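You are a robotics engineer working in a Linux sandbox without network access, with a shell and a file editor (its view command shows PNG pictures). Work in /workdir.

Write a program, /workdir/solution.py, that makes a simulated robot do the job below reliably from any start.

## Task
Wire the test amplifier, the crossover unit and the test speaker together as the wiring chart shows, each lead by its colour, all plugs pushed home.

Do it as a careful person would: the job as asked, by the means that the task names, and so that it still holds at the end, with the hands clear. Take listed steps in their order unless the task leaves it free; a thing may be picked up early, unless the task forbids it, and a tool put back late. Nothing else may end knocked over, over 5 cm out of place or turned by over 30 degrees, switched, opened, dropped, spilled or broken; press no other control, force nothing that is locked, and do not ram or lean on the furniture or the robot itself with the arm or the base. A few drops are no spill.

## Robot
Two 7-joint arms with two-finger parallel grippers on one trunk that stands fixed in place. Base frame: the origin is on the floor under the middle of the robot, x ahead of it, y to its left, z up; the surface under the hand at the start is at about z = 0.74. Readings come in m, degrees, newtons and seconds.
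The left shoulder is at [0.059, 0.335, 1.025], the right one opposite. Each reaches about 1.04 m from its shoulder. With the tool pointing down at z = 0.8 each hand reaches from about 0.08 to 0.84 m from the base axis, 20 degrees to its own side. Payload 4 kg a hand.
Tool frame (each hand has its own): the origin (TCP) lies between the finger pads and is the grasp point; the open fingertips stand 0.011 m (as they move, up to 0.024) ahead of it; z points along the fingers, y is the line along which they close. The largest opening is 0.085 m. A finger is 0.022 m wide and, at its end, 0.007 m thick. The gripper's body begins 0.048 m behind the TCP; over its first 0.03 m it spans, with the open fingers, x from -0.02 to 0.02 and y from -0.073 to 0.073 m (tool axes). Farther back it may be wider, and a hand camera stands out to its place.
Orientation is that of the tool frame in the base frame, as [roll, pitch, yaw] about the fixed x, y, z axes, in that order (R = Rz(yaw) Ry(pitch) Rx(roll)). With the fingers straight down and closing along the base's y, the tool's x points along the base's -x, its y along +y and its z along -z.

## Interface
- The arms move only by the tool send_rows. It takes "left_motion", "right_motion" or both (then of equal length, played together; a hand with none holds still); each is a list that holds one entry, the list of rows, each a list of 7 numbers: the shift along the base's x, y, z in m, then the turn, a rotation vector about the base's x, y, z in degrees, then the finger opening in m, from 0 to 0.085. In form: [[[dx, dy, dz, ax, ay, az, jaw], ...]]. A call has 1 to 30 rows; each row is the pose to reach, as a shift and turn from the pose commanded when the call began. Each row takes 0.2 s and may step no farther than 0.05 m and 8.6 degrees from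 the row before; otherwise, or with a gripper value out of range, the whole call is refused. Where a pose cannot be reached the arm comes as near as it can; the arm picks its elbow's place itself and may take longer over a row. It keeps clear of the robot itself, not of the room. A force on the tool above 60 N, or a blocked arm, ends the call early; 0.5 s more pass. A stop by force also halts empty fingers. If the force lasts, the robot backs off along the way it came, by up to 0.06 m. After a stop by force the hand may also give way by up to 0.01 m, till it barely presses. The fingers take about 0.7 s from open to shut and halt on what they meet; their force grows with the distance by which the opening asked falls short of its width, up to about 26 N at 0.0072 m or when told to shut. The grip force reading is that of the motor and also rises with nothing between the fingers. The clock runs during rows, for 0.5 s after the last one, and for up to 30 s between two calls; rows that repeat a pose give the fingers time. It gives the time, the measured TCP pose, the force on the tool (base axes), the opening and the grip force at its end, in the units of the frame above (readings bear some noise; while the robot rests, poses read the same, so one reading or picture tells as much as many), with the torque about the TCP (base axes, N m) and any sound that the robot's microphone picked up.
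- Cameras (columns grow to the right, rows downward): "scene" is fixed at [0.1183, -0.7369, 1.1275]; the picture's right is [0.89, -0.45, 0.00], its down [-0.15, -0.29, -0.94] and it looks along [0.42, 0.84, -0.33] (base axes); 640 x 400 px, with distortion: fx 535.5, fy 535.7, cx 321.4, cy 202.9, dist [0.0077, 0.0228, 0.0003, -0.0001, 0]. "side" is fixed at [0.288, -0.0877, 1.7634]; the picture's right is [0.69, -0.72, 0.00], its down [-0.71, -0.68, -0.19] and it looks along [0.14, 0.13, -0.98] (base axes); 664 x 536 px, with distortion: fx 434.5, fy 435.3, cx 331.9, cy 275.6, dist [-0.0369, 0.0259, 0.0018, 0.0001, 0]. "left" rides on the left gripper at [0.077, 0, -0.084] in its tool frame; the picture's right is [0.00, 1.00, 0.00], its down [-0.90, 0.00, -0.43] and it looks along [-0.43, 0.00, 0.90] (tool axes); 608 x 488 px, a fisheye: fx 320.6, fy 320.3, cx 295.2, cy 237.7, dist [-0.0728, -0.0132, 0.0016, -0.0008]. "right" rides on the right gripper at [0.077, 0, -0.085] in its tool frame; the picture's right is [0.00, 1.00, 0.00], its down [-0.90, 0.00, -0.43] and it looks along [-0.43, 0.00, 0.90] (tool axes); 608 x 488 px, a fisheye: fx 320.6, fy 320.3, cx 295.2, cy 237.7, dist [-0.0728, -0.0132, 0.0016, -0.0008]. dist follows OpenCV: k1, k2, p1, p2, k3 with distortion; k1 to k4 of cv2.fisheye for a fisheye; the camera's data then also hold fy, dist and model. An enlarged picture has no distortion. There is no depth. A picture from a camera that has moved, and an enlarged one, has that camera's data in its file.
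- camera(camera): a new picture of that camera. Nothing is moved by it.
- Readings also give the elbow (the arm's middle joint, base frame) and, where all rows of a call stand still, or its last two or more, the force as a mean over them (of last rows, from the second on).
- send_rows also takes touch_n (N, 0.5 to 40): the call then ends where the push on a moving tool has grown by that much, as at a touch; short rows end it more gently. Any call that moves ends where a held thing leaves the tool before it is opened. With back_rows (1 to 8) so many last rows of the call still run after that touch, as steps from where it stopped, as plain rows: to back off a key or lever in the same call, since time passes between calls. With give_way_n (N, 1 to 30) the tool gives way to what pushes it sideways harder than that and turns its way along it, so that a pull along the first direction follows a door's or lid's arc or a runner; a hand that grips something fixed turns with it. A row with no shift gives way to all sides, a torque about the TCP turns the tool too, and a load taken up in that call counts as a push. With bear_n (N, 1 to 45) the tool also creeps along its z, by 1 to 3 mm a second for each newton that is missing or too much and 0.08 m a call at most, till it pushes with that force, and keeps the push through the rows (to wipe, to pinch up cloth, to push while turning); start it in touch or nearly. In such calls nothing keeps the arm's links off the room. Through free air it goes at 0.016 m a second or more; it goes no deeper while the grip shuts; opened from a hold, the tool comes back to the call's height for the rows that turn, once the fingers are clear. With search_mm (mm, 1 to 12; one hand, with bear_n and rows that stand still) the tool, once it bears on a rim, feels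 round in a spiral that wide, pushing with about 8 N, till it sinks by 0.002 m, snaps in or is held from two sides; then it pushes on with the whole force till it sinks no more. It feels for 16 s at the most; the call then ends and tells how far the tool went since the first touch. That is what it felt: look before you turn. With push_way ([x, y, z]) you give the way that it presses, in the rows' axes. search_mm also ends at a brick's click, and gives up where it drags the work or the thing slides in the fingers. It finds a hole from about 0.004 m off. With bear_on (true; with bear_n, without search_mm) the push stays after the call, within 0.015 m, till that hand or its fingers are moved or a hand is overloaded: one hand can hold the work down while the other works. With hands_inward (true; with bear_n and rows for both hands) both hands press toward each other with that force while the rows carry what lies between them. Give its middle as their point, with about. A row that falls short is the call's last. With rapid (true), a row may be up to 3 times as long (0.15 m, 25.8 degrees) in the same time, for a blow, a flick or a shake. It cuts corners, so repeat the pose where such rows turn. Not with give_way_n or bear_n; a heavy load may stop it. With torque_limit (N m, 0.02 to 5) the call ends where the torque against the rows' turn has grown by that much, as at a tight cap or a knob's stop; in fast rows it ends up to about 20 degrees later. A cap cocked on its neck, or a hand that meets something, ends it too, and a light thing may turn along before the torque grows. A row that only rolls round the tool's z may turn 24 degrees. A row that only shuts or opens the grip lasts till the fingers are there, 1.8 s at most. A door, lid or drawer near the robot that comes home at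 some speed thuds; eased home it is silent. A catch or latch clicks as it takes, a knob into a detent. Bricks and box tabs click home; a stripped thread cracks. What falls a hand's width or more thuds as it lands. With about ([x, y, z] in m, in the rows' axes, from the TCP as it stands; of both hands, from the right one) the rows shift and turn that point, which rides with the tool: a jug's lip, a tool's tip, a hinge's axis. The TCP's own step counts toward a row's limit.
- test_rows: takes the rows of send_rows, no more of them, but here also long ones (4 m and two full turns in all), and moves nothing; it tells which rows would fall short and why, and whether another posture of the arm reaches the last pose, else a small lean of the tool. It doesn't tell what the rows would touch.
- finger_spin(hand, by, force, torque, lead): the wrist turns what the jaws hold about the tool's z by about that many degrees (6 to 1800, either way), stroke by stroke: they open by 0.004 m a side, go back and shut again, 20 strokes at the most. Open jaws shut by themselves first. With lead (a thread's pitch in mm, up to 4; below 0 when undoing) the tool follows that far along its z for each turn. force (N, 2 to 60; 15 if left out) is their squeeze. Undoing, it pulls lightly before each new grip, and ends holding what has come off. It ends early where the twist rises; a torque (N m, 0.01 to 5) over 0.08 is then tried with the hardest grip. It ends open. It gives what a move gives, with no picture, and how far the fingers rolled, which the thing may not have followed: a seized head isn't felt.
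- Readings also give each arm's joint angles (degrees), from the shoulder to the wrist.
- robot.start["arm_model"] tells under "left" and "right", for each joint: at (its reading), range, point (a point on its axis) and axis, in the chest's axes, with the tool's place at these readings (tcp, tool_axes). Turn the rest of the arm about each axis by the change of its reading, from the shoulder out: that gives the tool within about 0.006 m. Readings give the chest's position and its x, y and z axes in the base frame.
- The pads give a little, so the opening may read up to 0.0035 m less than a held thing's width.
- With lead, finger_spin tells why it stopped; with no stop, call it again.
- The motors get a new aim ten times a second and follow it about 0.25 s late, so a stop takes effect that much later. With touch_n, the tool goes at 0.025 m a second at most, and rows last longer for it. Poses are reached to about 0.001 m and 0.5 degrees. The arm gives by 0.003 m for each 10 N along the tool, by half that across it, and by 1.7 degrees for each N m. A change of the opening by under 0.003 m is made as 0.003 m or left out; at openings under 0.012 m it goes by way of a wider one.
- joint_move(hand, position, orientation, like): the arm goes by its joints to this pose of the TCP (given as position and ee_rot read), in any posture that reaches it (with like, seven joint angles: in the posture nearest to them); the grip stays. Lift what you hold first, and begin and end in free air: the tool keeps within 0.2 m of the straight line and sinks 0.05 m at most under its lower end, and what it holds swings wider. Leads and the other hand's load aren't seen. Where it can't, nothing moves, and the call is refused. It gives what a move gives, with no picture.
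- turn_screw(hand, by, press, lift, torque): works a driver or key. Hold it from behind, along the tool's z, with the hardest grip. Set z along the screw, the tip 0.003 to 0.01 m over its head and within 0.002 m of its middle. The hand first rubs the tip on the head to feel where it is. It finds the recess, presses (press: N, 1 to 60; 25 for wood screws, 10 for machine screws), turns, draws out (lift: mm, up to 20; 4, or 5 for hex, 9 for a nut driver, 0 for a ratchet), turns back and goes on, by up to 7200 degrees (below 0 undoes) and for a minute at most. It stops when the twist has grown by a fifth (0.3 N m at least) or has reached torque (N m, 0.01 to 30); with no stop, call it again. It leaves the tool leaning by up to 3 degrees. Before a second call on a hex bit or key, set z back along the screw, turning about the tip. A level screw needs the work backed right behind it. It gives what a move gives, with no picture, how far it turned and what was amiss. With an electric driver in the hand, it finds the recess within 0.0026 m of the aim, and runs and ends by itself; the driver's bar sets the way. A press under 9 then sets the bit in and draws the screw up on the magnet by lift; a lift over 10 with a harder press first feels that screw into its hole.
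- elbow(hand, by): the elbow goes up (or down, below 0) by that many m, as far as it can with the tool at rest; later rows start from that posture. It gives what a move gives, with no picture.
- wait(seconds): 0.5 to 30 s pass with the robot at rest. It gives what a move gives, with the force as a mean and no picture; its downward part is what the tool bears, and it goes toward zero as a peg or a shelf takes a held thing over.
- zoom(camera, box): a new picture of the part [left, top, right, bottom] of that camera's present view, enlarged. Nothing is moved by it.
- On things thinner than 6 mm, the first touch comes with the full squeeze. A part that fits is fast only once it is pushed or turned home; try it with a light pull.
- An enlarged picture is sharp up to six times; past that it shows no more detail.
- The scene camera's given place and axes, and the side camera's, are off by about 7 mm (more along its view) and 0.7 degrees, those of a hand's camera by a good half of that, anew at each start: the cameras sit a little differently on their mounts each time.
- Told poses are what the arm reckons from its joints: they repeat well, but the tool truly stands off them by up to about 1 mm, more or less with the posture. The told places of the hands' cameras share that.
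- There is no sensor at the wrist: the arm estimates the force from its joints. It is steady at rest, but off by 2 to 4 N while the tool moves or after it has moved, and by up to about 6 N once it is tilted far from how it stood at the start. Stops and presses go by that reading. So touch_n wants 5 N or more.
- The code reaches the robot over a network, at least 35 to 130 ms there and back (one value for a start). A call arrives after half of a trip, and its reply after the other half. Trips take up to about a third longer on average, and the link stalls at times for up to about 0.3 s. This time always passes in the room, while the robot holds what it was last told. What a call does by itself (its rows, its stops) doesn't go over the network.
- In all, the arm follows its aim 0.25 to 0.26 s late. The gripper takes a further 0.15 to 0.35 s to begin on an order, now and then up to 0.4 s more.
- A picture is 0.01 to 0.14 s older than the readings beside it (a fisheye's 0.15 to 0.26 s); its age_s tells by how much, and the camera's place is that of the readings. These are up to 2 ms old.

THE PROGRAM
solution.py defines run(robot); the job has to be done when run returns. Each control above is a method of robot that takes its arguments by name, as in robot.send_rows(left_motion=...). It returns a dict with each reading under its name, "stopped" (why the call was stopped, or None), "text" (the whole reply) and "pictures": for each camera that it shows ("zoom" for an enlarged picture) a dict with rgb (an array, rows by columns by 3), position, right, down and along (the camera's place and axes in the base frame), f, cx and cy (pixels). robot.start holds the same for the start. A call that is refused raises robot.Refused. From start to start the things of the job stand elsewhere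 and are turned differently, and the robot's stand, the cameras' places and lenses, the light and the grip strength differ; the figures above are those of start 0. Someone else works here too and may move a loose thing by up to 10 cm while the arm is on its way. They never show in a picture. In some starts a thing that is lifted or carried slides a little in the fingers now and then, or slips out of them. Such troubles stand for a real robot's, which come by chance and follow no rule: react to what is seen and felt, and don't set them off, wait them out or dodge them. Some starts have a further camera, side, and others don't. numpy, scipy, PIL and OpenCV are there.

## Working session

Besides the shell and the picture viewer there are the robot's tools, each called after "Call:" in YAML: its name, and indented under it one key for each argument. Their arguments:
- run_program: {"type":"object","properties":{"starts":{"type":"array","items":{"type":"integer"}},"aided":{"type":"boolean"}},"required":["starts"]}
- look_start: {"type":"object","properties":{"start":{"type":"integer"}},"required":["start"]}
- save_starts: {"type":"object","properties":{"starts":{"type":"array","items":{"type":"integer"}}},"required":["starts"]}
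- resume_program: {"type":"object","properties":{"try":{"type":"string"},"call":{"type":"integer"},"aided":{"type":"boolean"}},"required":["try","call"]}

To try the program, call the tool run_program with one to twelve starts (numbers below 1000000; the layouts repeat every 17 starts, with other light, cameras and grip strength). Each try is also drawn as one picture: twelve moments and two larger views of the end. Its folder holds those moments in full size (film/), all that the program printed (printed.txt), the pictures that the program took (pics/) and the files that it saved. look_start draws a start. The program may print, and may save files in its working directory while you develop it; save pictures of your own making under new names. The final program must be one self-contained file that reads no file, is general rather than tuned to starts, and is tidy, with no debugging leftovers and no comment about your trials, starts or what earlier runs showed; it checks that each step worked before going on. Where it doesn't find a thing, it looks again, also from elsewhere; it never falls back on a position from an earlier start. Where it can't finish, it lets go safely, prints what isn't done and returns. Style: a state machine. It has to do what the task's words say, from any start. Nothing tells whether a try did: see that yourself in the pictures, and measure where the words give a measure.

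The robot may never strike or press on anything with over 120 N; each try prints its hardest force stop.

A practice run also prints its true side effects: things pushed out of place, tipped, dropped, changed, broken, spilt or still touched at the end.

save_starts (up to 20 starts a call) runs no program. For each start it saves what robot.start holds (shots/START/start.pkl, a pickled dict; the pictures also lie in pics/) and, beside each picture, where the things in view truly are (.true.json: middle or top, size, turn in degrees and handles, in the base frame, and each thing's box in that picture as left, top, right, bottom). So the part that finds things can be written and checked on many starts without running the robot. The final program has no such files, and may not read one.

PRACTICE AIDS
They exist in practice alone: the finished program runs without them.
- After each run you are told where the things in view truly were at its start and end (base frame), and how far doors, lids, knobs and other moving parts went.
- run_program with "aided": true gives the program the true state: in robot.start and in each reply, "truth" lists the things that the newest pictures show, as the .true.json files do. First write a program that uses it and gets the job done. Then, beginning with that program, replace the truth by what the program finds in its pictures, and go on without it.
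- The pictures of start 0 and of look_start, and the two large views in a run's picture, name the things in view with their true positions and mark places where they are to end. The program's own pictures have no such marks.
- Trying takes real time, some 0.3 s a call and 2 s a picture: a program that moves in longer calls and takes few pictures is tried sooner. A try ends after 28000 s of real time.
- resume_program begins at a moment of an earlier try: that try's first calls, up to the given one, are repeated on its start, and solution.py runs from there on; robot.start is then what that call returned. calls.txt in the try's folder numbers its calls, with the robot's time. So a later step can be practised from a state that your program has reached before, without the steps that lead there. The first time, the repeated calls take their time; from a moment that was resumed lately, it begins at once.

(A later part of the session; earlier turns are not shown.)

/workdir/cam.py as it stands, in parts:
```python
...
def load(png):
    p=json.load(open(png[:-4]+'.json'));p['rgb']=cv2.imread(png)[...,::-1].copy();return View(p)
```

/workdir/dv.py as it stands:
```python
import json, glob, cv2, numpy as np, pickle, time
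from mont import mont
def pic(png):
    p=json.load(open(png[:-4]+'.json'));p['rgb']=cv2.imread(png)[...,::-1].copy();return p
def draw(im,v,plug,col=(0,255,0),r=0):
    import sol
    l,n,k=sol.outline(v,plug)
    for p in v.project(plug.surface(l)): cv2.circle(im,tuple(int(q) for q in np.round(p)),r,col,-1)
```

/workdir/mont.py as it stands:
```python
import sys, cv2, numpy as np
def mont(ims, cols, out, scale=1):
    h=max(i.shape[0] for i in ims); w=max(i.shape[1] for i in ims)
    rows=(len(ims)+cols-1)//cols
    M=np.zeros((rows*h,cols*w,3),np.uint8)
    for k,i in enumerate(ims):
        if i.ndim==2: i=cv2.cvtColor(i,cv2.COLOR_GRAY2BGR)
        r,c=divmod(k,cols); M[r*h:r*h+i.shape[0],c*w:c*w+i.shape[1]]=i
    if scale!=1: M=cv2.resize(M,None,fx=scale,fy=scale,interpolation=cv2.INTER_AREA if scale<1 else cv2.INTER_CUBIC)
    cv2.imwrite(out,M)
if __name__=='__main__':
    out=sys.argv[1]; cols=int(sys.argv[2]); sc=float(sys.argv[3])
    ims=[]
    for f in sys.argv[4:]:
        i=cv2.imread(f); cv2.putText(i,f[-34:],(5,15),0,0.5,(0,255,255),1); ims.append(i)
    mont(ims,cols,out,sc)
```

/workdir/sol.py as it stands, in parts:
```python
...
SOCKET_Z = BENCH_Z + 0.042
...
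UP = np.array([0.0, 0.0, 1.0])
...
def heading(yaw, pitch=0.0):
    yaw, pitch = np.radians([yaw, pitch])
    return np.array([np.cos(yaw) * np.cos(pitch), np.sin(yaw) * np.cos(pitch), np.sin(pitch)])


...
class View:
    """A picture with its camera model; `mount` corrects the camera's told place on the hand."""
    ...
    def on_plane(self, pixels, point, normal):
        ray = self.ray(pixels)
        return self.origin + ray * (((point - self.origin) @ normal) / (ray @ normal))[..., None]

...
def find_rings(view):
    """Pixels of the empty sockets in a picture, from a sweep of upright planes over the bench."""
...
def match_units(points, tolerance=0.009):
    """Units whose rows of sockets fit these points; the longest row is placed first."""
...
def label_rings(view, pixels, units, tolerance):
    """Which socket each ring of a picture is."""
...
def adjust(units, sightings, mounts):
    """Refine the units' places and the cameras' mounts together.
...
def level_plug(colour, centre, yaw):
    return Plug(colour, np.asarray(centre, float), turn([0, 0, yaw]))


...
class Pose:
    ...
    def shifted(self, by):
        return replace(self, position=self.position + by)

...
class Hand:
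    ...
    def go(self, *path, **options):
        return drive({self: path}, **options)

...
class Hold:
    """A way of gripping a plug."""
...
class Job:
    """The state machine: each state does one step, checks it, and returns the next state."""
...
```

```bash
cd /workdir; head -150 runs/008_start0/log.txt | cut -c1-190
```

```text
STATE survey None
   go left [0.46 0.2  0.93] 25.0 0.0 0.085 err [ 0.  -0.2  0.3] F [-1.9 -0.9 -1.2] w 0.0852 t 2.1  
   go right [ 0.46 -0.2   0.93] 25.0 0.0 0.085 err [-0.2  0.2  0.4] F [1.5 1.2 1.9] w 0.0852 t 2.1  
   go left [0.568  0.1941 0.8932] 25.0 -28.5 0.085 err [ 0.2 -0.1 -0.4] F [-2.3 -1.2  0.1] w 0.0852 t 6.8  
   go right [ 0.5788 -0.195   0.8941] 25.0 31.5 0.085 err [ 0.3 -0.8  0.5] F [-0.5 -0.6  1.6] w 0.0852 t 6.8  
   go left [0.5836 0.1696 0.9392] 6.0 1.5 0.085 err [-0.2 -0.4 -0.1] F [ 0.1 -1.1 -0.8] w 0.0852 t 11.7  
   go right [ 0.593  -0.17    0.9401] 6.0 1.5 0.085 err [-0.2  0.7 -0.4] F [ 0.4 -0.4  0.5] w 0.0852 t 11.7  
  adjust 0.0740267292602681 [8, 9, 5, 6, 8, 7] [array([-2.8, -1.3, -0.8,  0.3,  0.3, -0.4]), array([ 1.2, -6.8,  0.6, -0.1,  0.2,  0.3])] [(array([0.6087, 0.0126, 0.7822]), np.float64(-0.2))
  adjust 0.07402710278600466 [8, 9, 5, 6, 8, 7] [array([-2.8, -1.3, -0.8,  0.3,  0.3, -0.4]), array([ 1.2, -6.8,  0.6, -0.1,  0.2,  0.3])] [(array([0.6087, 0.0126, 0.7822]), np.float64(-0.2)
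STATE choose None
   go left [0.5612 0.171  0.95  ] -15.0 0.0 0.085 err [ 0.5 -0.1 -0.1] F [-1.4 -1.7  0.1] w 0.0852 t 16.3  
   go right [ 0.562  -0.1687  0.9507] -15.0 0.0 0.085 err [ 0.1 -0.   0.2] F [ 0.3 -0.9  1. ] w 0.0852 t 16.3  
  move 0.056 red [0.539 0.312 0.747] 20 0.97 ('amplifier', 'PLUS')
  move 0.35 red [0.555 0.267 0.747] 20 0.97 ('crossover', 'IN+')
  move 0.038 black [0.524 0.164 0.747] 7 1.0 ('amplifier', 'MINUS')
  move 0.248 black [0.53  0.117 0.747] 7 1.0 ('crossover', 'IN-')
  move 0.8 blue [ 0.477 -0.234  0.747] -19 1.0 ('crossover', 'LOW')
  move 0.049 blue [ 0.461 -0.279  0.747] -19 0.99 ('speaker', 'WOOFER')
  move 0.3 green [0.556 0.06  0.747] 3 1.0 ('crossover', 'COM')
  move 0.298 green [0.558 0.012 0.747] 2 1.0 ('speaker', 'COM')
  move 0.044 yellow [ 0.45  -0.044  0.747] -6 0.98 ('crossover', 'HIGH')
  move 0.085 yellow [ 0.445 -0.091  0.747] -7 0.99 ('speaker', 'TWEETER')
STATE inspect ('amplifier', 'MINUS')
   go left [0.5763 0.1636 0.8946] -15.0 0.0 0.085 err [ 0.4 -0.3 -0.2] F [-0.7  0.3 -0.2] w 0.0852 t 20.2  
   go right [ 0.42 -0.3   1.  ] 0.0 0.0 0.085 err [-0.7  0.3 -0.5] F [-0.2 -0.3  0.1] w 0.0852 t 20.2  
  top [0.5247 0.1644 0.7461] 7.3 -2.2 -2 0.86
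  hold Hold(offset=-0.002, opening=0.03, tilt=15.0, backwards=False, aside=0.0) 0.0
STATE grasp ('amplifier', 'MINUS')
   go left [0.5182 0.1636 0.8065] 12.8 7.3 0.03 err [-0.8  0.1 -0. ] F [ 0.3 -1.3  0.9] w 0.0295 t 23.1  
  hover [0.5247 0.1644 0.7466] 7.3 0.3 -2 0.79
   go left [0.5174 0.1635 0.7868] 15.0 7.3 0.03 err [-0.2  0.4 -0.7] F [-1.7 -0.9 -0.3] w 0.0295 t 24.0  
   go left [0.5174 0.1635 0.7668] 15.0 7.3 0.03 err [-0.  -0.2 -0.5] F [-0.3  0.1 -0.1] w 0.0295 t 25.5  
   go left [0.5174 0.1635 0.7668] 15.0 7.3 0.0 err [-0.  -0.3 -0.2] F [-0.8  0.   0.7] w 0.0139 t 26.7  
STATE carry ('amplifier', 'MINUS')
   go left [0.5474 0.2027 0.8018] 14.9 -0.1 0.0 err [ 0.3  0.3 -0.5] F [-0.8 -0.4 -1.8] w 0.0139 t 29.4  
STATE take_aim ('amplifier', 'MINUS')
  held [-0.2   0.65 -0.37] 0.1 1.0 -1 0.9
  hole [0.   0.39 0.46] 0.69
STATE enter ('amplifier', 'MINUS')
   go left [0.5669 0.2025 0.8027] 14.0 -0.3 0.0 err [-0.1  0.3 -0.7] F [-2.4 -1.2  0.1] w 0.0139 t 31.1  
  miss [-0.   -0.44  0.74]
   go left [0.5669 0.2021 0.8032] 14.0 -0.3 0.0 err [-0.6 -0.4  0.3] F [-2.5 -1.  -0.8] w 0.0139 t 32.0  
  miss [ 0.    0.61 -0.76]
   go left [0.5669 0.2026 0.8027] 14.0 -0.3 0.0 err [-0.1  0.2 -0.3] F [-3.4 -1.1 -1.6] w 0.0139 t 33.0  
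  miss [-0.   -0.44  0.34]
   go left [0.5669 0.2023 0.8029] 14.0 -0.3 0.0 err [-0.1  0.4 -0.3] F [-3.3 -1.1 -1.5] w 0.0139 t 33.9  
   go left [0.5789 0.2022 0.8029] 14.0 -0.3 0.0 err [-2.1 -0.1 -0.5] F [-6.  -0.9  0.9] w 0.0139 t 36.1  
  depth 6.7
STATE push ('amplifier', 'MINUS')
   go left [0.5924 0.2021 0.803 ] 14.0 -0.3 0.0 err [-8.1 -0.1 -0.5] F [-14.7   0.    3.9] w 0.0139 t 37.8  
  depth 14.03
   go left [0.5966 0.2021 0.8034] 14.0 -0.3 0.0 err [-7.6 -0.4 -1. ] F [-15.1   1.4   3.5] w 0.0139 t 39.0   snap
  depth 18.76
   go left [0.5887 0.2017 0.8024] 14.0 -0.3 0.0 err [-0.   0.1 -0.4] F [-2.3  0.3 -0.9] w 0.0139 t 39.9  
  final True 18.75 [18.74 -0.55 -0.74]
STATE withdraw ('amplifier', 'MINUS')
   go left [0.5887 0.2017 0.8024] 14.0 -0.3 0.026 err [ 0.2  0.1 -0.2] F [-1.8 -0.4  0.5] w 0.026 t 41.0  
   go left [0.5847 0.2017 0.89  ] 14.0 -0.3 0.026 err [0.1 0.3 0.4] F [-0.7 -0.8 -0.4] w 0.026 t 42.6  
STATE choose ('amplifier', 'MINUS')
   go left [0.5612 0.171  0.95  ] -15.0 0.0 0.085 err [-0.4  0.   0.2] F [-0.8 -1.4 -0.4] w 0.0852 t 44.8  
   go right [ 0.562  -0.1687  0.9507] -15.0 0.0 0.085 err [-0.4  0.1 -0.7] F [ 0.1 -1.3 -0.1] w 0.0852 t 44.8  
  move 0.055 red [0.539 0.312 0.747] 20 0.97 ('amplifier', 'PLUS')
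  move 0.35 red [0.555 0.266 0.747] 20 0.97 ('crossover', 'IN+')
  move 0.238 black [0.54  0.107 0.747] -22 1.0 ('crossover', 'IN-')
  move 0.793 blue [ 0.477 -0.234  0.747] -19 1.0 ('crossover', 'LOW')
  move 0.049 blue [ 0.461 -0.279  0.747] -19 0.98 ('speaker', 'WOOFER')
  move 0.3 green [0.556 0.06  0.747] 2 1.0 ('crossover', 'COM')
  move 0.297 green [0.557 0.012 0.747] 2 1.0 ('speaker', 'COM')
  move 0.043 yellow [ 0.45  -0.044  0.747] -6 0.99 ('crossover', 'HIGH')
  move 0.083 yellow [ 0.444 -0.092  0.747] -6 0.98 ('speaker', 'TWEETER')
STATE inspect ('crossover', 'HIGH')
   go right [ 0.5032 -0.0444  0.8955] -15.0 0.0 0.085 err [-0.4  0.5 -0.3] F [-1.1 -2.1  0.3] w 0.0852 t 48.7  
   go left [0.42 0.3  1.  ] 0.0 0.0 0.085 err [-0.4 -0.1  0. ] F [-1.7 -1.7 -1.5] w 0.0852 t 48.7  
  top [ 0.4507 -0.0445  0.7472] -6.2 -3.6 -5 0.97
  hold Hold(offset=-0.002, opening=0.03, tilt=15.0, backwards=False, aside=0.0) 0.0
STATE grasp ('crossover', 'HIGH')
   go right [ 0.4447 -0.0439  0.8074] 11.4 -6.2 0.03 err [-0.7 -0.3 -0.3] F [ 2.6 -1.4  1.6] w 0.0304 t 51.3  
  hover [ 0.4507 -0.0446  0.7465] -6.2 0.2 4 0.95
   go right [ 0.4434 -0.0439  0.7868] 15.0 -6.2 0.03 err [0.5 0.6 0.2] F [-0.1  1.4  0.6] w 0.0304 t 52.2  
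   go right [ 0.4434 -0.0439  0.7668] 15.0 -6.2 0.03 err [-0.2  0.1  0.2] F [ 1.3 -0.9  1.7] w 0.0304 t 53.8  
   go right [ 0.4434 -0.0439  0.7668] 15.0 -6.2 0.0 err [-0.2  0.2  0.1] F [ 1.3 -0.9  1.7] w 0.0139 t 54.9  
STATE carry ('crossover', 'HIGH')
   go right [ 0.5463 -0.0872  0.8021] 15.2 -0.2 0.0 err [-0.1  0.3 -0.2] F [-0.7 -0.3  2.9] w 0.0139 t 58.3  
STATE take_aim ('crossover', 'HIGH')
  held [0.14 0.16 0.26] 0.2 1.0 -2 0.9
  hole [0.   0.56 0.44] 0.69
STATE enter ('crossover', 'HIGH')
   go right [ 0.5656 -0.0868  0.8025] 14.1 -0.3 0.0 err [-0.4  0.1 -0.3] F [-0.3  0.2  0.7] w 0.0139 t 59.9  
  miss [-0.   -0.13  0.05]
   go right [ 0.5776 -0.0869  0.8025] 14.1 -0.3 0.0 err [-2.2 -0.2 -0.6] F [-3.7  0.7  2.1] w 0.0139 t 62.1  
  depth 6.73
STATE push ('crossover', 'HIGH')
   go right [ 0.591  -0.0868  0.8027] 14.1 -0.3 0.0 err [-8.   0.  -0.4] F [-15.4  -2.7   4.4] w 0.0139 t 63.8  
  depth 14.15
   go right [ 0.5951 -0.0871  0.8031] 14.1 -0.3 0.0 err [-7.9 -0.1 -0.8] F [-13.7  -0.4   5.5] w 0.0139 t 65.0   snap
  depth 18.35
   go right [ 0.5869 -0.0872  0.8023] 14.1 -0.3 0.0 err [-0.  -0.  -0.4] F [-0.1  0.6  1.9] w 0.0139 t 65.9  
  final True 18.3 [18.3  -0.2  -0.63]
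STATE withdraw ('crossover', 'HIGH')
   go right [ 0.5869 -0.0872  0.8023] 14.1 -0.3 0.026 err [ 0.1 -0.  -0.3] F [0.6 0.8 2.5] w 0.026 t 67.1  
   go right [ 0.5829 -0.0872  0.89  ] 14.1 -0.3 0.026 err [-0.6 -0.  -0.4] F [1.4 0.3 2.2] w 0.026 t 68.8  
STATE choose ('crossover', 'HIGH')
   go left [0.5612 0.171  0.95  ] -15.0 0.0 0.085 err [ 0.1 -0.5 -0.6] F [-1.2 -1.7 -0.4] w 0.0852 t 70.9  
   go right [ 0.562  -0.1687  0.9507] -15.0 0.0 0.085 err [0.1 0.4 0.1] F [-1.2  0.1 -1.2] w 0.0852 t 70.9  
  move 0.055 red [0.539 0.312 0.747] 20 0.97 ('amplifier', 'PLUS')
  move 0.35 red [0.555 0.266 0.747] 20 0.97 ('crossover', 'IN+')
  move 0.238 black [0.54  0.107 0.747] -22 1.0 ('crossover', 'IN-')
  move 0.442 blue [ 0.477 -0.234  0.747] -19 1.0 ('crossover', 'LOW')
  move 0.049 blue [ 0.462 -0.279  0.747] -19 0.98 ('speaker', 'WOOFER')
  move 0.1 green [0.556 0.06  0.747] 2 1.0 ('crossover', 'COM')
  move 0.496 green [0.558 0.011 0.747] 2 1.0 ('speaker', 'COM')
  move 0.004 yellow [ 0.493 -0.179  0.747] -47 1.0 ('speaker', 'TWEETER')
STATE inspect ('speaker', 'TWEETER')
   go right [ 0.546  -0.1798  0.8956] -15.0 0.0 0.085 err [-0.5  0.3 -0.3] F [ 1.1 -1.1  0.7] w 0.0852 t 74.8  
   go left [0.42 0.3  1.  ] 0.0 0.0 0.085 err [-0.3 -0.2  0.3] F [-0.8 -1.2 -0.7] w 0.0852 t 74.8  
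  top [ 0.4931 -0.1789  0.7475] -46.7 -3.7 7 0.94
  hold Hold(offset=-0.002, opening=0.03, tilt=15.0, backwards=False, aside=0.0) 0.0
STATE grasp ('speaker', 'TWEETER')
   go right [ 0.4889 -0.1746  0.8078] 11.3 -46.7 0.03 err [-0.4  0.6  0.2] F [-0.4  2.   1.6] w 0.0295 t 78.4  
  hover [ 0.4928 -0.179   0.7475] -46.7 -0.5 8 0.91
   go right [ 0.4878 -0.1737  0.7868] 15.0 -46.7 0.03 err [-0.2 -0.1 -0.2] F [-0.6 -0.6  2.5] w 0.0295 t 79.3  
   go right [ 0.4878 -0.1737  0.7668] 15.0 -46.7 0.03 err [-0.5  0.  -0.1] F [ 1.1 -0.4  3.1] w 0.0295 t 81.0  
   go right [ 0.4878 -0.1737  0.7668] 15.0 -46.7 0.0 err [-0.6 -0.1 -0. ] F [ 1.1 -0.6  3.6] w 0.0139 t 82.1  
STATE carry ('speaker', 'TWEETER')
   go right [ 0.5461 -0.1752  0.8018] 14.8 -0.2 0.0 err [-0.3  0.3 -0.3] F [-0.6  1.   1.1] w 0.0139 t 86.2  
STATE take_aim ('speaker', 'TWEETER')
  held [ 1.19  0.2  -0.12] -0.8 0.9 6 0.84
  hole [0.   0.5  0.76] 0.68
STATE enter ('speaker', 'TWEETER')
   go right [ 0.5642 -0.1751  0.8028] 13.9 0.6 0.0 err [ 0.2 -0.2 -0.6] F [1.5 0.8 2.5] w 0.0139 t 87.9  
  miss [0.   0.15 0.47]
   go right [ 0.5642 -0.175   0.8031] 13.9 0.6 0.0 err [ 0.1 -0.3 -0.7] F [1.5 0.8 2.5] w 0.0139 t 88.8  
  miss [0.   0.15 0.27]
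   go right [ 0.5762 -0.175   0.8031] 13.9 0.6 0.0 err [-2.1 -0.3 -0.8] F [-4.  -0.4  1.8] w 0.0139 t 90.8  
  depth 6.89
STATE push ('speaker', 'TWEETER')
   go right [ 0.5895 -0.1751  0.8033] 13.9 0.6 0.0 err [-7.4  0.2 -1. ] F [-12.8  -1.5   4. ] w 0.0139 t 92.5  
  depth 14.71
   go right [ 0.5937 -0.1752  0.8037] 13.9 0.6 0.0 err [-7.1  0.2 -1.4] F [-12.8  -1.1   2.7] w 0.0139 t 93.7   snap
  depth 19.21
   go right [ 0.5863 -0.175   0.8023] 13.9 0.6 0.0 err [-0.  -0.1 -0.4] F [-0.5  0.9  0.2] w 0.0139 t 94.6  
  final True 19.16 [19.16  0.06 -0.84]
STATE withdraw ('speaker', 'TWEETER')
   go right [ 0.5863 -0.175   0.8023] 13.9 0.6 0.026 err [ 0.1 -0.2 -0.3] F [0.2 0.6 0.7] w 0.0256 t 95.8  
   go right [ 0.5823 -0.175   0.89  ] 13.9 0.6 0.026 err [-0.3 -0.1 -0.8] F [1.  0.9 2. ] w 0.0256 t 97.3  
STATE choose ('speaker', 'TWEETER')
   go left [0.5612 0.171  0.95  ] -15.0 0.0 0.085 err [-0.3 -0.1 -0.2] F [-0.9 -0.4  1.8] w 0.0852 t 99.5  
   go right [ 0.562  -0.1687  0.9507] -15.0 0.0 0.085 err [-0.6 -0.   0.2] F [ 0.8 -1.8 -1.2] w 0.0852 t 99.5  
  move 0.055 red [0.539 0.312 0.747] 20 0.97 ('amplifier', 'PLUS')
  move 0.35 red [0.555 0.266 0.747] 19 0.97 ('crossover', 'IN+')
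```

View /workdir/runs/008_start0/film.png

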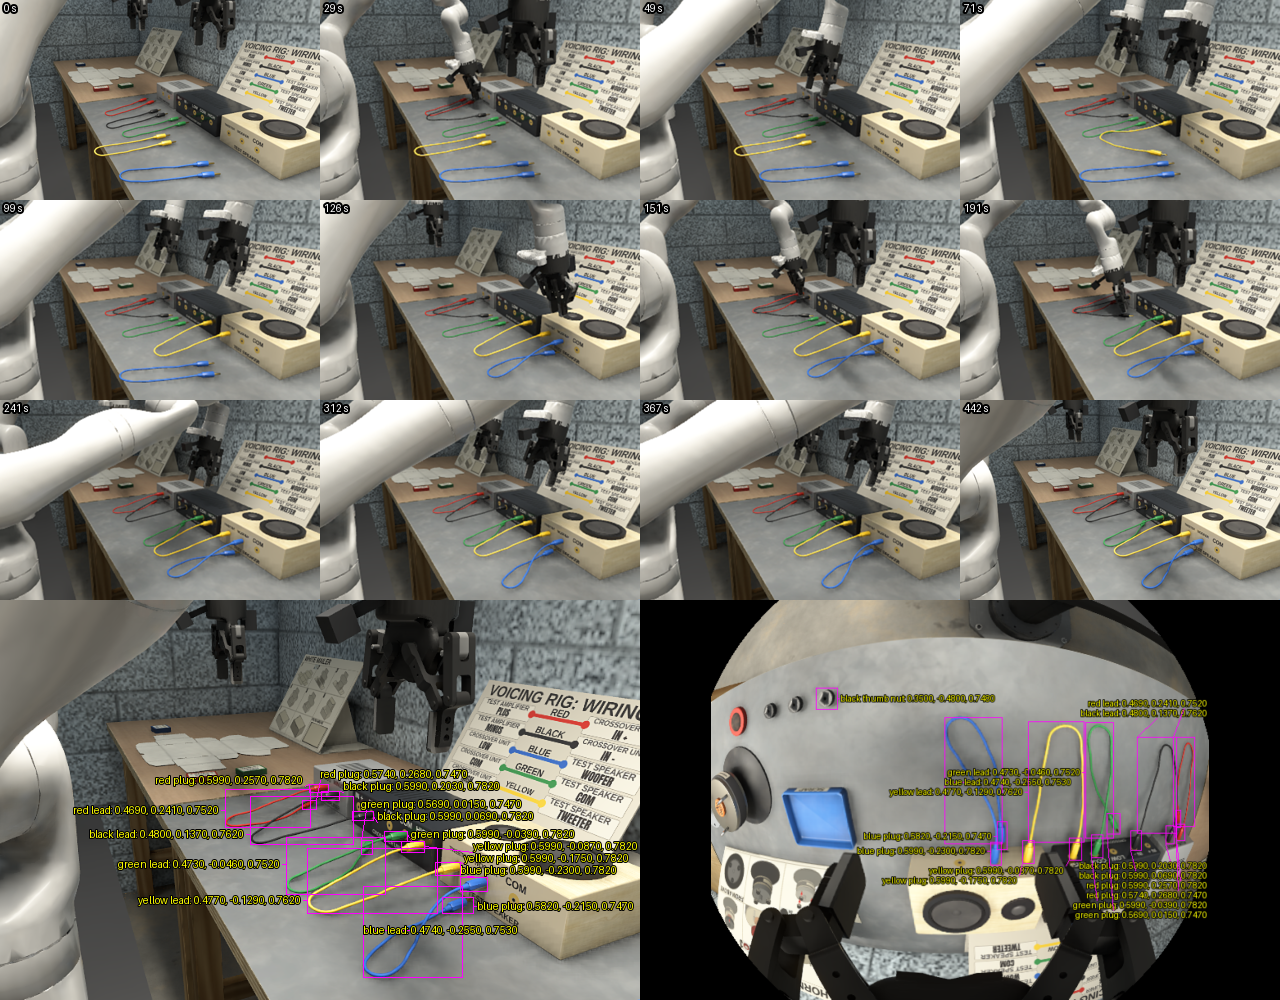

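```bash
cd /workdir; grep -E "final|verify|held|hole " runs/008_start0/log.txt | cut -c1-120; cat > ex6.py <<'E'

def run(robot):
    job=Job(robot); L,R=job.hands
    def things(name):
        T=robot.camera(camera='side')['truth']
        P=[level_plug(name,np.array(t['centre'])-0.00375*heading(t['yaw']+90),t['yaw']+90) for t in T if t['name']==name+' plug']
        return sorted(P,key=lambda p:-p.centre[1])
    def show(tag,name):
        P=things(name);print(tag,[(p.centre.round(3).tolist(),round(p.yaw)) for p in P]);return P
    def pick(h,p):
        pose=Hold(-0.002,0.03).pose(p); h.go(pose.shifted(0.12*UP),pose.shifted(0.02*UP),hold=1);h.go(pose,step=0.01);h.go(replace(pose,opening=0.0));return replace(pose,opening=0.0)
    def drop(h):
        h.go(replace(h.aim,opening=0.03));h.go(h.aim.shifted(0.1*UP));h.go(Pose(np.array([0.45,-0.5,1.0]),0,0))
    L.go(Pose(np.array([0.42,0.45,1.0]),0,0));R.go(Pose(np.array([0.45,-0.5,1.0]),0,0))
    P=show('start','blue')
    g=pick(R,P[1]); a=g.shifted(np.array([0,-0.13,0.0]))
    R.go(g.shifted(0.02*UP),a.shifted(0.02*UP),a,step=0.02,hold=1);show('held 0.13 right','blue');drop(R);P=show('released','blue')
    g=pick(R,P[0]); a=g.shifted(np.array([-0.07,0,0.0]))
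    R.go(g.shifted(0.02*UP),a.shifted(0.02*UP),a,step=0.02,hold=1);show('held 0.07 back','blue');drop(R);P=show('released','blue')
    g=pick(R,P[0])
    for h in (0.1,0.2,0.3,0.42):
        R.go(g.shifted(h*UP),step=0.02,hold=3);robot.camera(camera='scene')
E
cat sol.py ex6.py > solution.py
```

```text
  held [-0.2   0.65 -0.37] 0.1 1.0 -1 0.9
  hole [0.   0.39 0.46] 0.69
  final True 18.75 [18.74 -0.55 -0.74]
  held [0.14 0.16 0.26] 0.2 1.0 -2 0.9
  hole [0.   0.56 0.44] 0.69
  final True 18.3 [18.3  -0.2  -0.63]
  held [ 1.19  0.2  -0.12] -0.8 0.9 6 0.84
  hole [0.   0.5  0.76] 0.68
  final True 19.16 [19.16  0.06 -0.84]
  held [ 0.91  0.37 -0.56] -0.0 0.7 -1 0.91
  hole [0.   0.73 0.86] 0.69
  final True 19.85 [19.85  0.06 -1.47]
  held [-0.19  0.89 -0.73] 0.2 0.8 -5 0.92
  hole [0.   0.22 0.54] 0.67
  final True 19.07 [19.07 -0.2  -1.15]
  held [ 0.52  0.89 -0.64] -0.3 1.1 -5 0.98
  hole [0.   0.24 0.46] 0.69
  final True 19.33 [19.33 -0.47 -1.08]
  held [0.23 0.48 0.52] -1.0 1.3 0 0.78
  hole [-0.   -0.06  0.47] 0.69
  final True 17.64 [17.64 -0.52 -0.19]
STATE verify ('crossover', 'LOW')
  verify ('crossover', 'IN-') -2.0 0.94
  verify ('crossover', 'HIGH') -2.4 0.81
  verify ('crossover', 'COM') -2.3 1.0
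  verify ('speaker', 'WOOFER') -2.7 1.0
  verify ('speaker', 'TWEETER') -2.5 0.9
  verify ('amplifier', 'PLUS') -2.1 0.73
  verify ('amplifier', 'MINUS') -2.4 0.98
```

Call:
run_program:
  starts: [0]
  aided: true

```text
start 0: the program ran to its end; ended at 45 s after 32 calls; force stops 0; side effects: vr blue lead a is still touched; picture: runs/009_start0/film.png
truly, at the start (base frame, m): black lead middle [0.408, 0.124, 0.743]; black plug middle [0.528, 0.165, 0.747], turned -83.0 degrees; black plug middle [0.535, 0.117, 0.747], turned -83.0 degrees; red lead middle [0.433, 0.249, 0.743]; red plug middle [0.543, 0.313, 0.747], turned -71.0 degrees; red plug middle [0.559, 0.268, 0.747], turned -71.0 degrees; blue lead middle [0.357, -0.217, 0.743]; blue plug middle [0.482, -0.235, 0.747], turned -109.0 degrees; blue plug middle [0.467, -0.28, 0.747], turned -109.0 degrees; green lead middle [0.438, 0.03, 0.743]; green plug middle [0.561, 0.06, 0.747], turned -88.0 degrees; green plug middle [0.563, 0.012, 0.747], turned -88.0 degrees; yellow lead middle [0.329, -0.056, 0.743]; yellow plug middle [0.455, -0.045, 0.747], turned -96.0 degrees; yellow plug middle [0.45, -0.093, 0.747], turned -96.0 degrees; test speaker middle [0.685, -0.25, 0.786], turned -90.0 degrees
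truly, at the end (base frame, m): black lead middle [0.408, 0.124, 0.743]; black plug middle [0.528, 0.165, 0.747], turned -83.0 degrees; black plug middle [0.535, 0.117, 0.747], turned -83.0 degrees; red lead middle [0.433, 0.249, 0.743]; red plug middle [0.543, 0.313, 0.747], turned -71.0 degrees; red plug middle [0.559, 0.268, 0.747], turned -71.0 degrees; blue lead middle [0.366, -0.273, 0.992]; blue plug middle [0.419, -0.226, 1.167], turned -64.0 degrees; blue plug middle [0.389, -0.316, 0.776], turned 124.0 degrees; green lead middle [0.438, 0.03, 0.743]; green plug middle [0.561, 0.06, 0.747], turned -88.0 degrees; green plug middle [0.563, 0.012, 0.747], turned -88.0 degrees; yellow lead middle [0.329, -0.056, 0.743]; yellow plug middle [0.455, -0.045, 0.747], turned -96.0 degrees; yellow plug middle [0.45, -0.093, 0.747], turned -96.0 degrees; spike box middle [0.415, 0.56, 0.748], turned -6.0 degrees
start [([0.478, -0.234, 0.747], -19), ([0.463, -0.279, 0.747], -19)]
held 0.13 right [([0.483, -0.232, 0.747], 13), ([0.463, -0.409, 0.748], -19)]
released [([0.483, -0.232, 0.747], 13), ([0.465, -0.41, 0.747], -23)]
held 0.07 back [([0.413, -0.232, 0.747], 13), ([0.463, -0.409, 0.747], -23)]
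released [([0.416, -0.228, 0.747], 27), ([0.463, -0.409, 0.747], -23)]
```

```bash
cd /workdir; ls runs/009_start0/pics; python3 - <<'E'
import cv2,glob
from mont import mont
ims=[cv2.resize(cv2.imread(f)[150:500,200:560],None,fx=1.1,fy=1.1) for f in sorted(glob.glob('runs/009_start0/pics/*side.png'))[1:]]
ims+=[cv2.imread(f)[:,100:496] for f in sorted(glob.glob('runs/009_start0/pics/*scene.png'))[1:]]
mont(ims,5,'view/a.png',0.85)
E
```

```text
000_left.json
000_left.png
000_right.json
000_right.png
000_scene.json
000_scene.png
000_side.json
000_side.png
003_side.json
003_side.png
010_side.json
010_side.png
014_side.json
014_side.png
020_side.json
020_side.png
025_side.json
025_side.png
031_scene.json
031_scene.png
033_scene.json
033_scene.png
035_scene.json
035_scene.png
037_scene.json
037_scene.png
```

View /workdir/view/a.png

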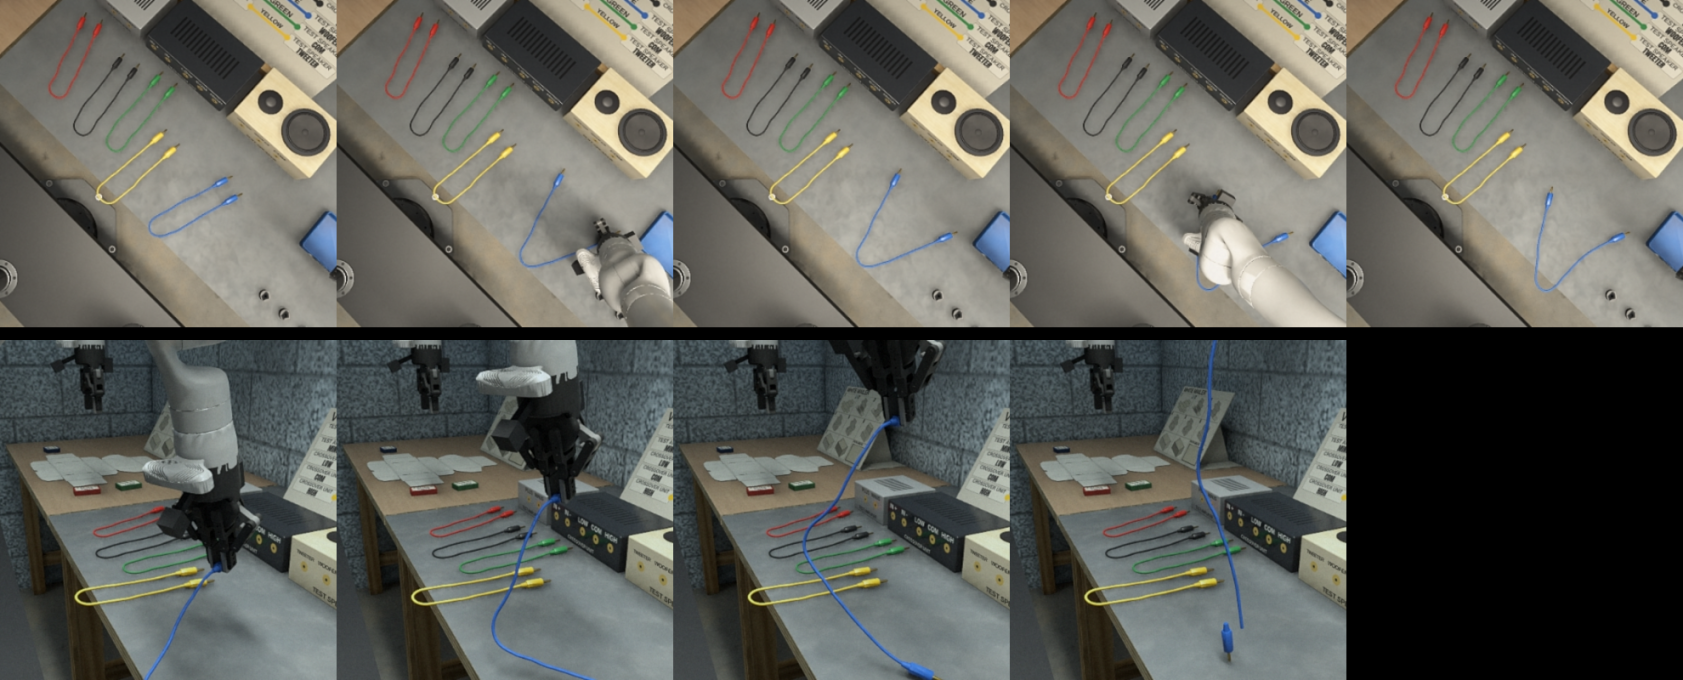

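```bash
cd /workdir; cat > t3.py <<'E'
from dv import *; from sol import *
for run in ['runs/006_start0','runs/006_start5','runs/006_start13']:
    log=pickle.load(open(run+'/log.pkl','rb'))
    R=[find_rings(View(l[2])) for l in log]
    U=match_units(np.vstack([View(l[2]).on_plane(r,UP*SOCKET_Z,UP) for l,r in zip(log[:2],R)]))
    S=[(l[0],l[2],label_rings(View(l[2]),r,U,0.022)) for l,r in zip(log,R)]
    T={t['name']:t for l in log for t in l[1]['truth']}
    for sel in (range(7),[0,2,5]):
        U2,M,e=adjust(U,[s for k,s in enumerate(S) if k//2 in sel],{'left':np.zeros(6),'right':np.zeros(6)})
        out=[]
        for n,tn in (('speaker','test speaker'),('amplifier','test amplifier'),('crossover','crossover unit')):
            if tn in T:
                t=T[tn];f=np.array(t['centre'])-t['size'][1]/2*heading(t['yaw']+90);f[2]=.782
                out.append((n,t['size'],((U2[n].middle-f)*1e3).round(1).tolist(),round(U2[n].yaw-t['yaw']-90,1)))
        print(run,*out)
E
python3 t3.py; grep adjust runs/008_start0/log.txt | tail -1; ls runs/008_start0/pics | grep zoom | head -12 | tr '\n' ' '; python3 mont.py view/a.png 3 0.85 $(ls runs/008_start0/pics/*zoom.png | head -6)
```

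```text
runs/006_start0 ('speaker', [0.23, 0.15, 0.093], [-1.3, -0.1, -0.2], np.float64(-0.2)) ('amplifier', [0.16, 0.15, 0.075], [-0.9, -1.9, 0.7], np.float64(-0.1))
runs/006_start0 ('speaker', [0.23, 0.15, 0.093], [-0.7, -0.8, -0.1], np.float64(0.0)) ('amplifier', [0.16, 0.15, 0.075], [-1.6, -2.5, 0.0], np.float64(0.1))
runs/006_start5 ('speaker', [0.23, 0.15, 0.093], [0.5, -0.7, 0.1], np.float64(0.4)) ('amplifier', [0.16, 0.15, 0.075], [1.2, -1.9, 0.0], np.float64(-0.3))
runs/006_start5 ('speaker', [0.23, 0.15, 0.093], [0.9, -0.9, -0.1], np.float64(0.4)) ('amplifier', [0.16, 0.15, 0.075], [1.3, -2.3, 0.2], np.float64(-0.3))
runs/006_start13 ('speaker', [0.23, 0.15, 0.093], [-0.1, 0.6, -0.2], np.float64(0.1))
runs/006_start13 ('speaker', [0.23, 0.15, 0.093], [-0.5, 0.1, -0.3], np.float64(-0.1))
  adjust 0.07402710278600466 [8, 9, 5, 6, 8, 7] [array([-2.8, -1.3, -0.8,  0.3,  0.3, -0.4]), array([ 1.2, -6.8,  0.6, -0.1,  0.2,  0.3])] [(array([0.6087, 0.0126, 0.7822]), np.float64(-0.2)), (array([ 0.608 , -0.2504,  0.782 ]), np.float64(-0.2)), (array([0.6094, 0.2426, 0.7822]), np.float64(-0.1))]
016_zoom.json 016_zoom.png 019_zoom.json 019_zoom.png 025_zoom.json 025_zoom.png 043_zoom.json 043_zoom.png 045_zoom.json 045_zoom.png 051_zoom.json 051_zoom.png 
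```

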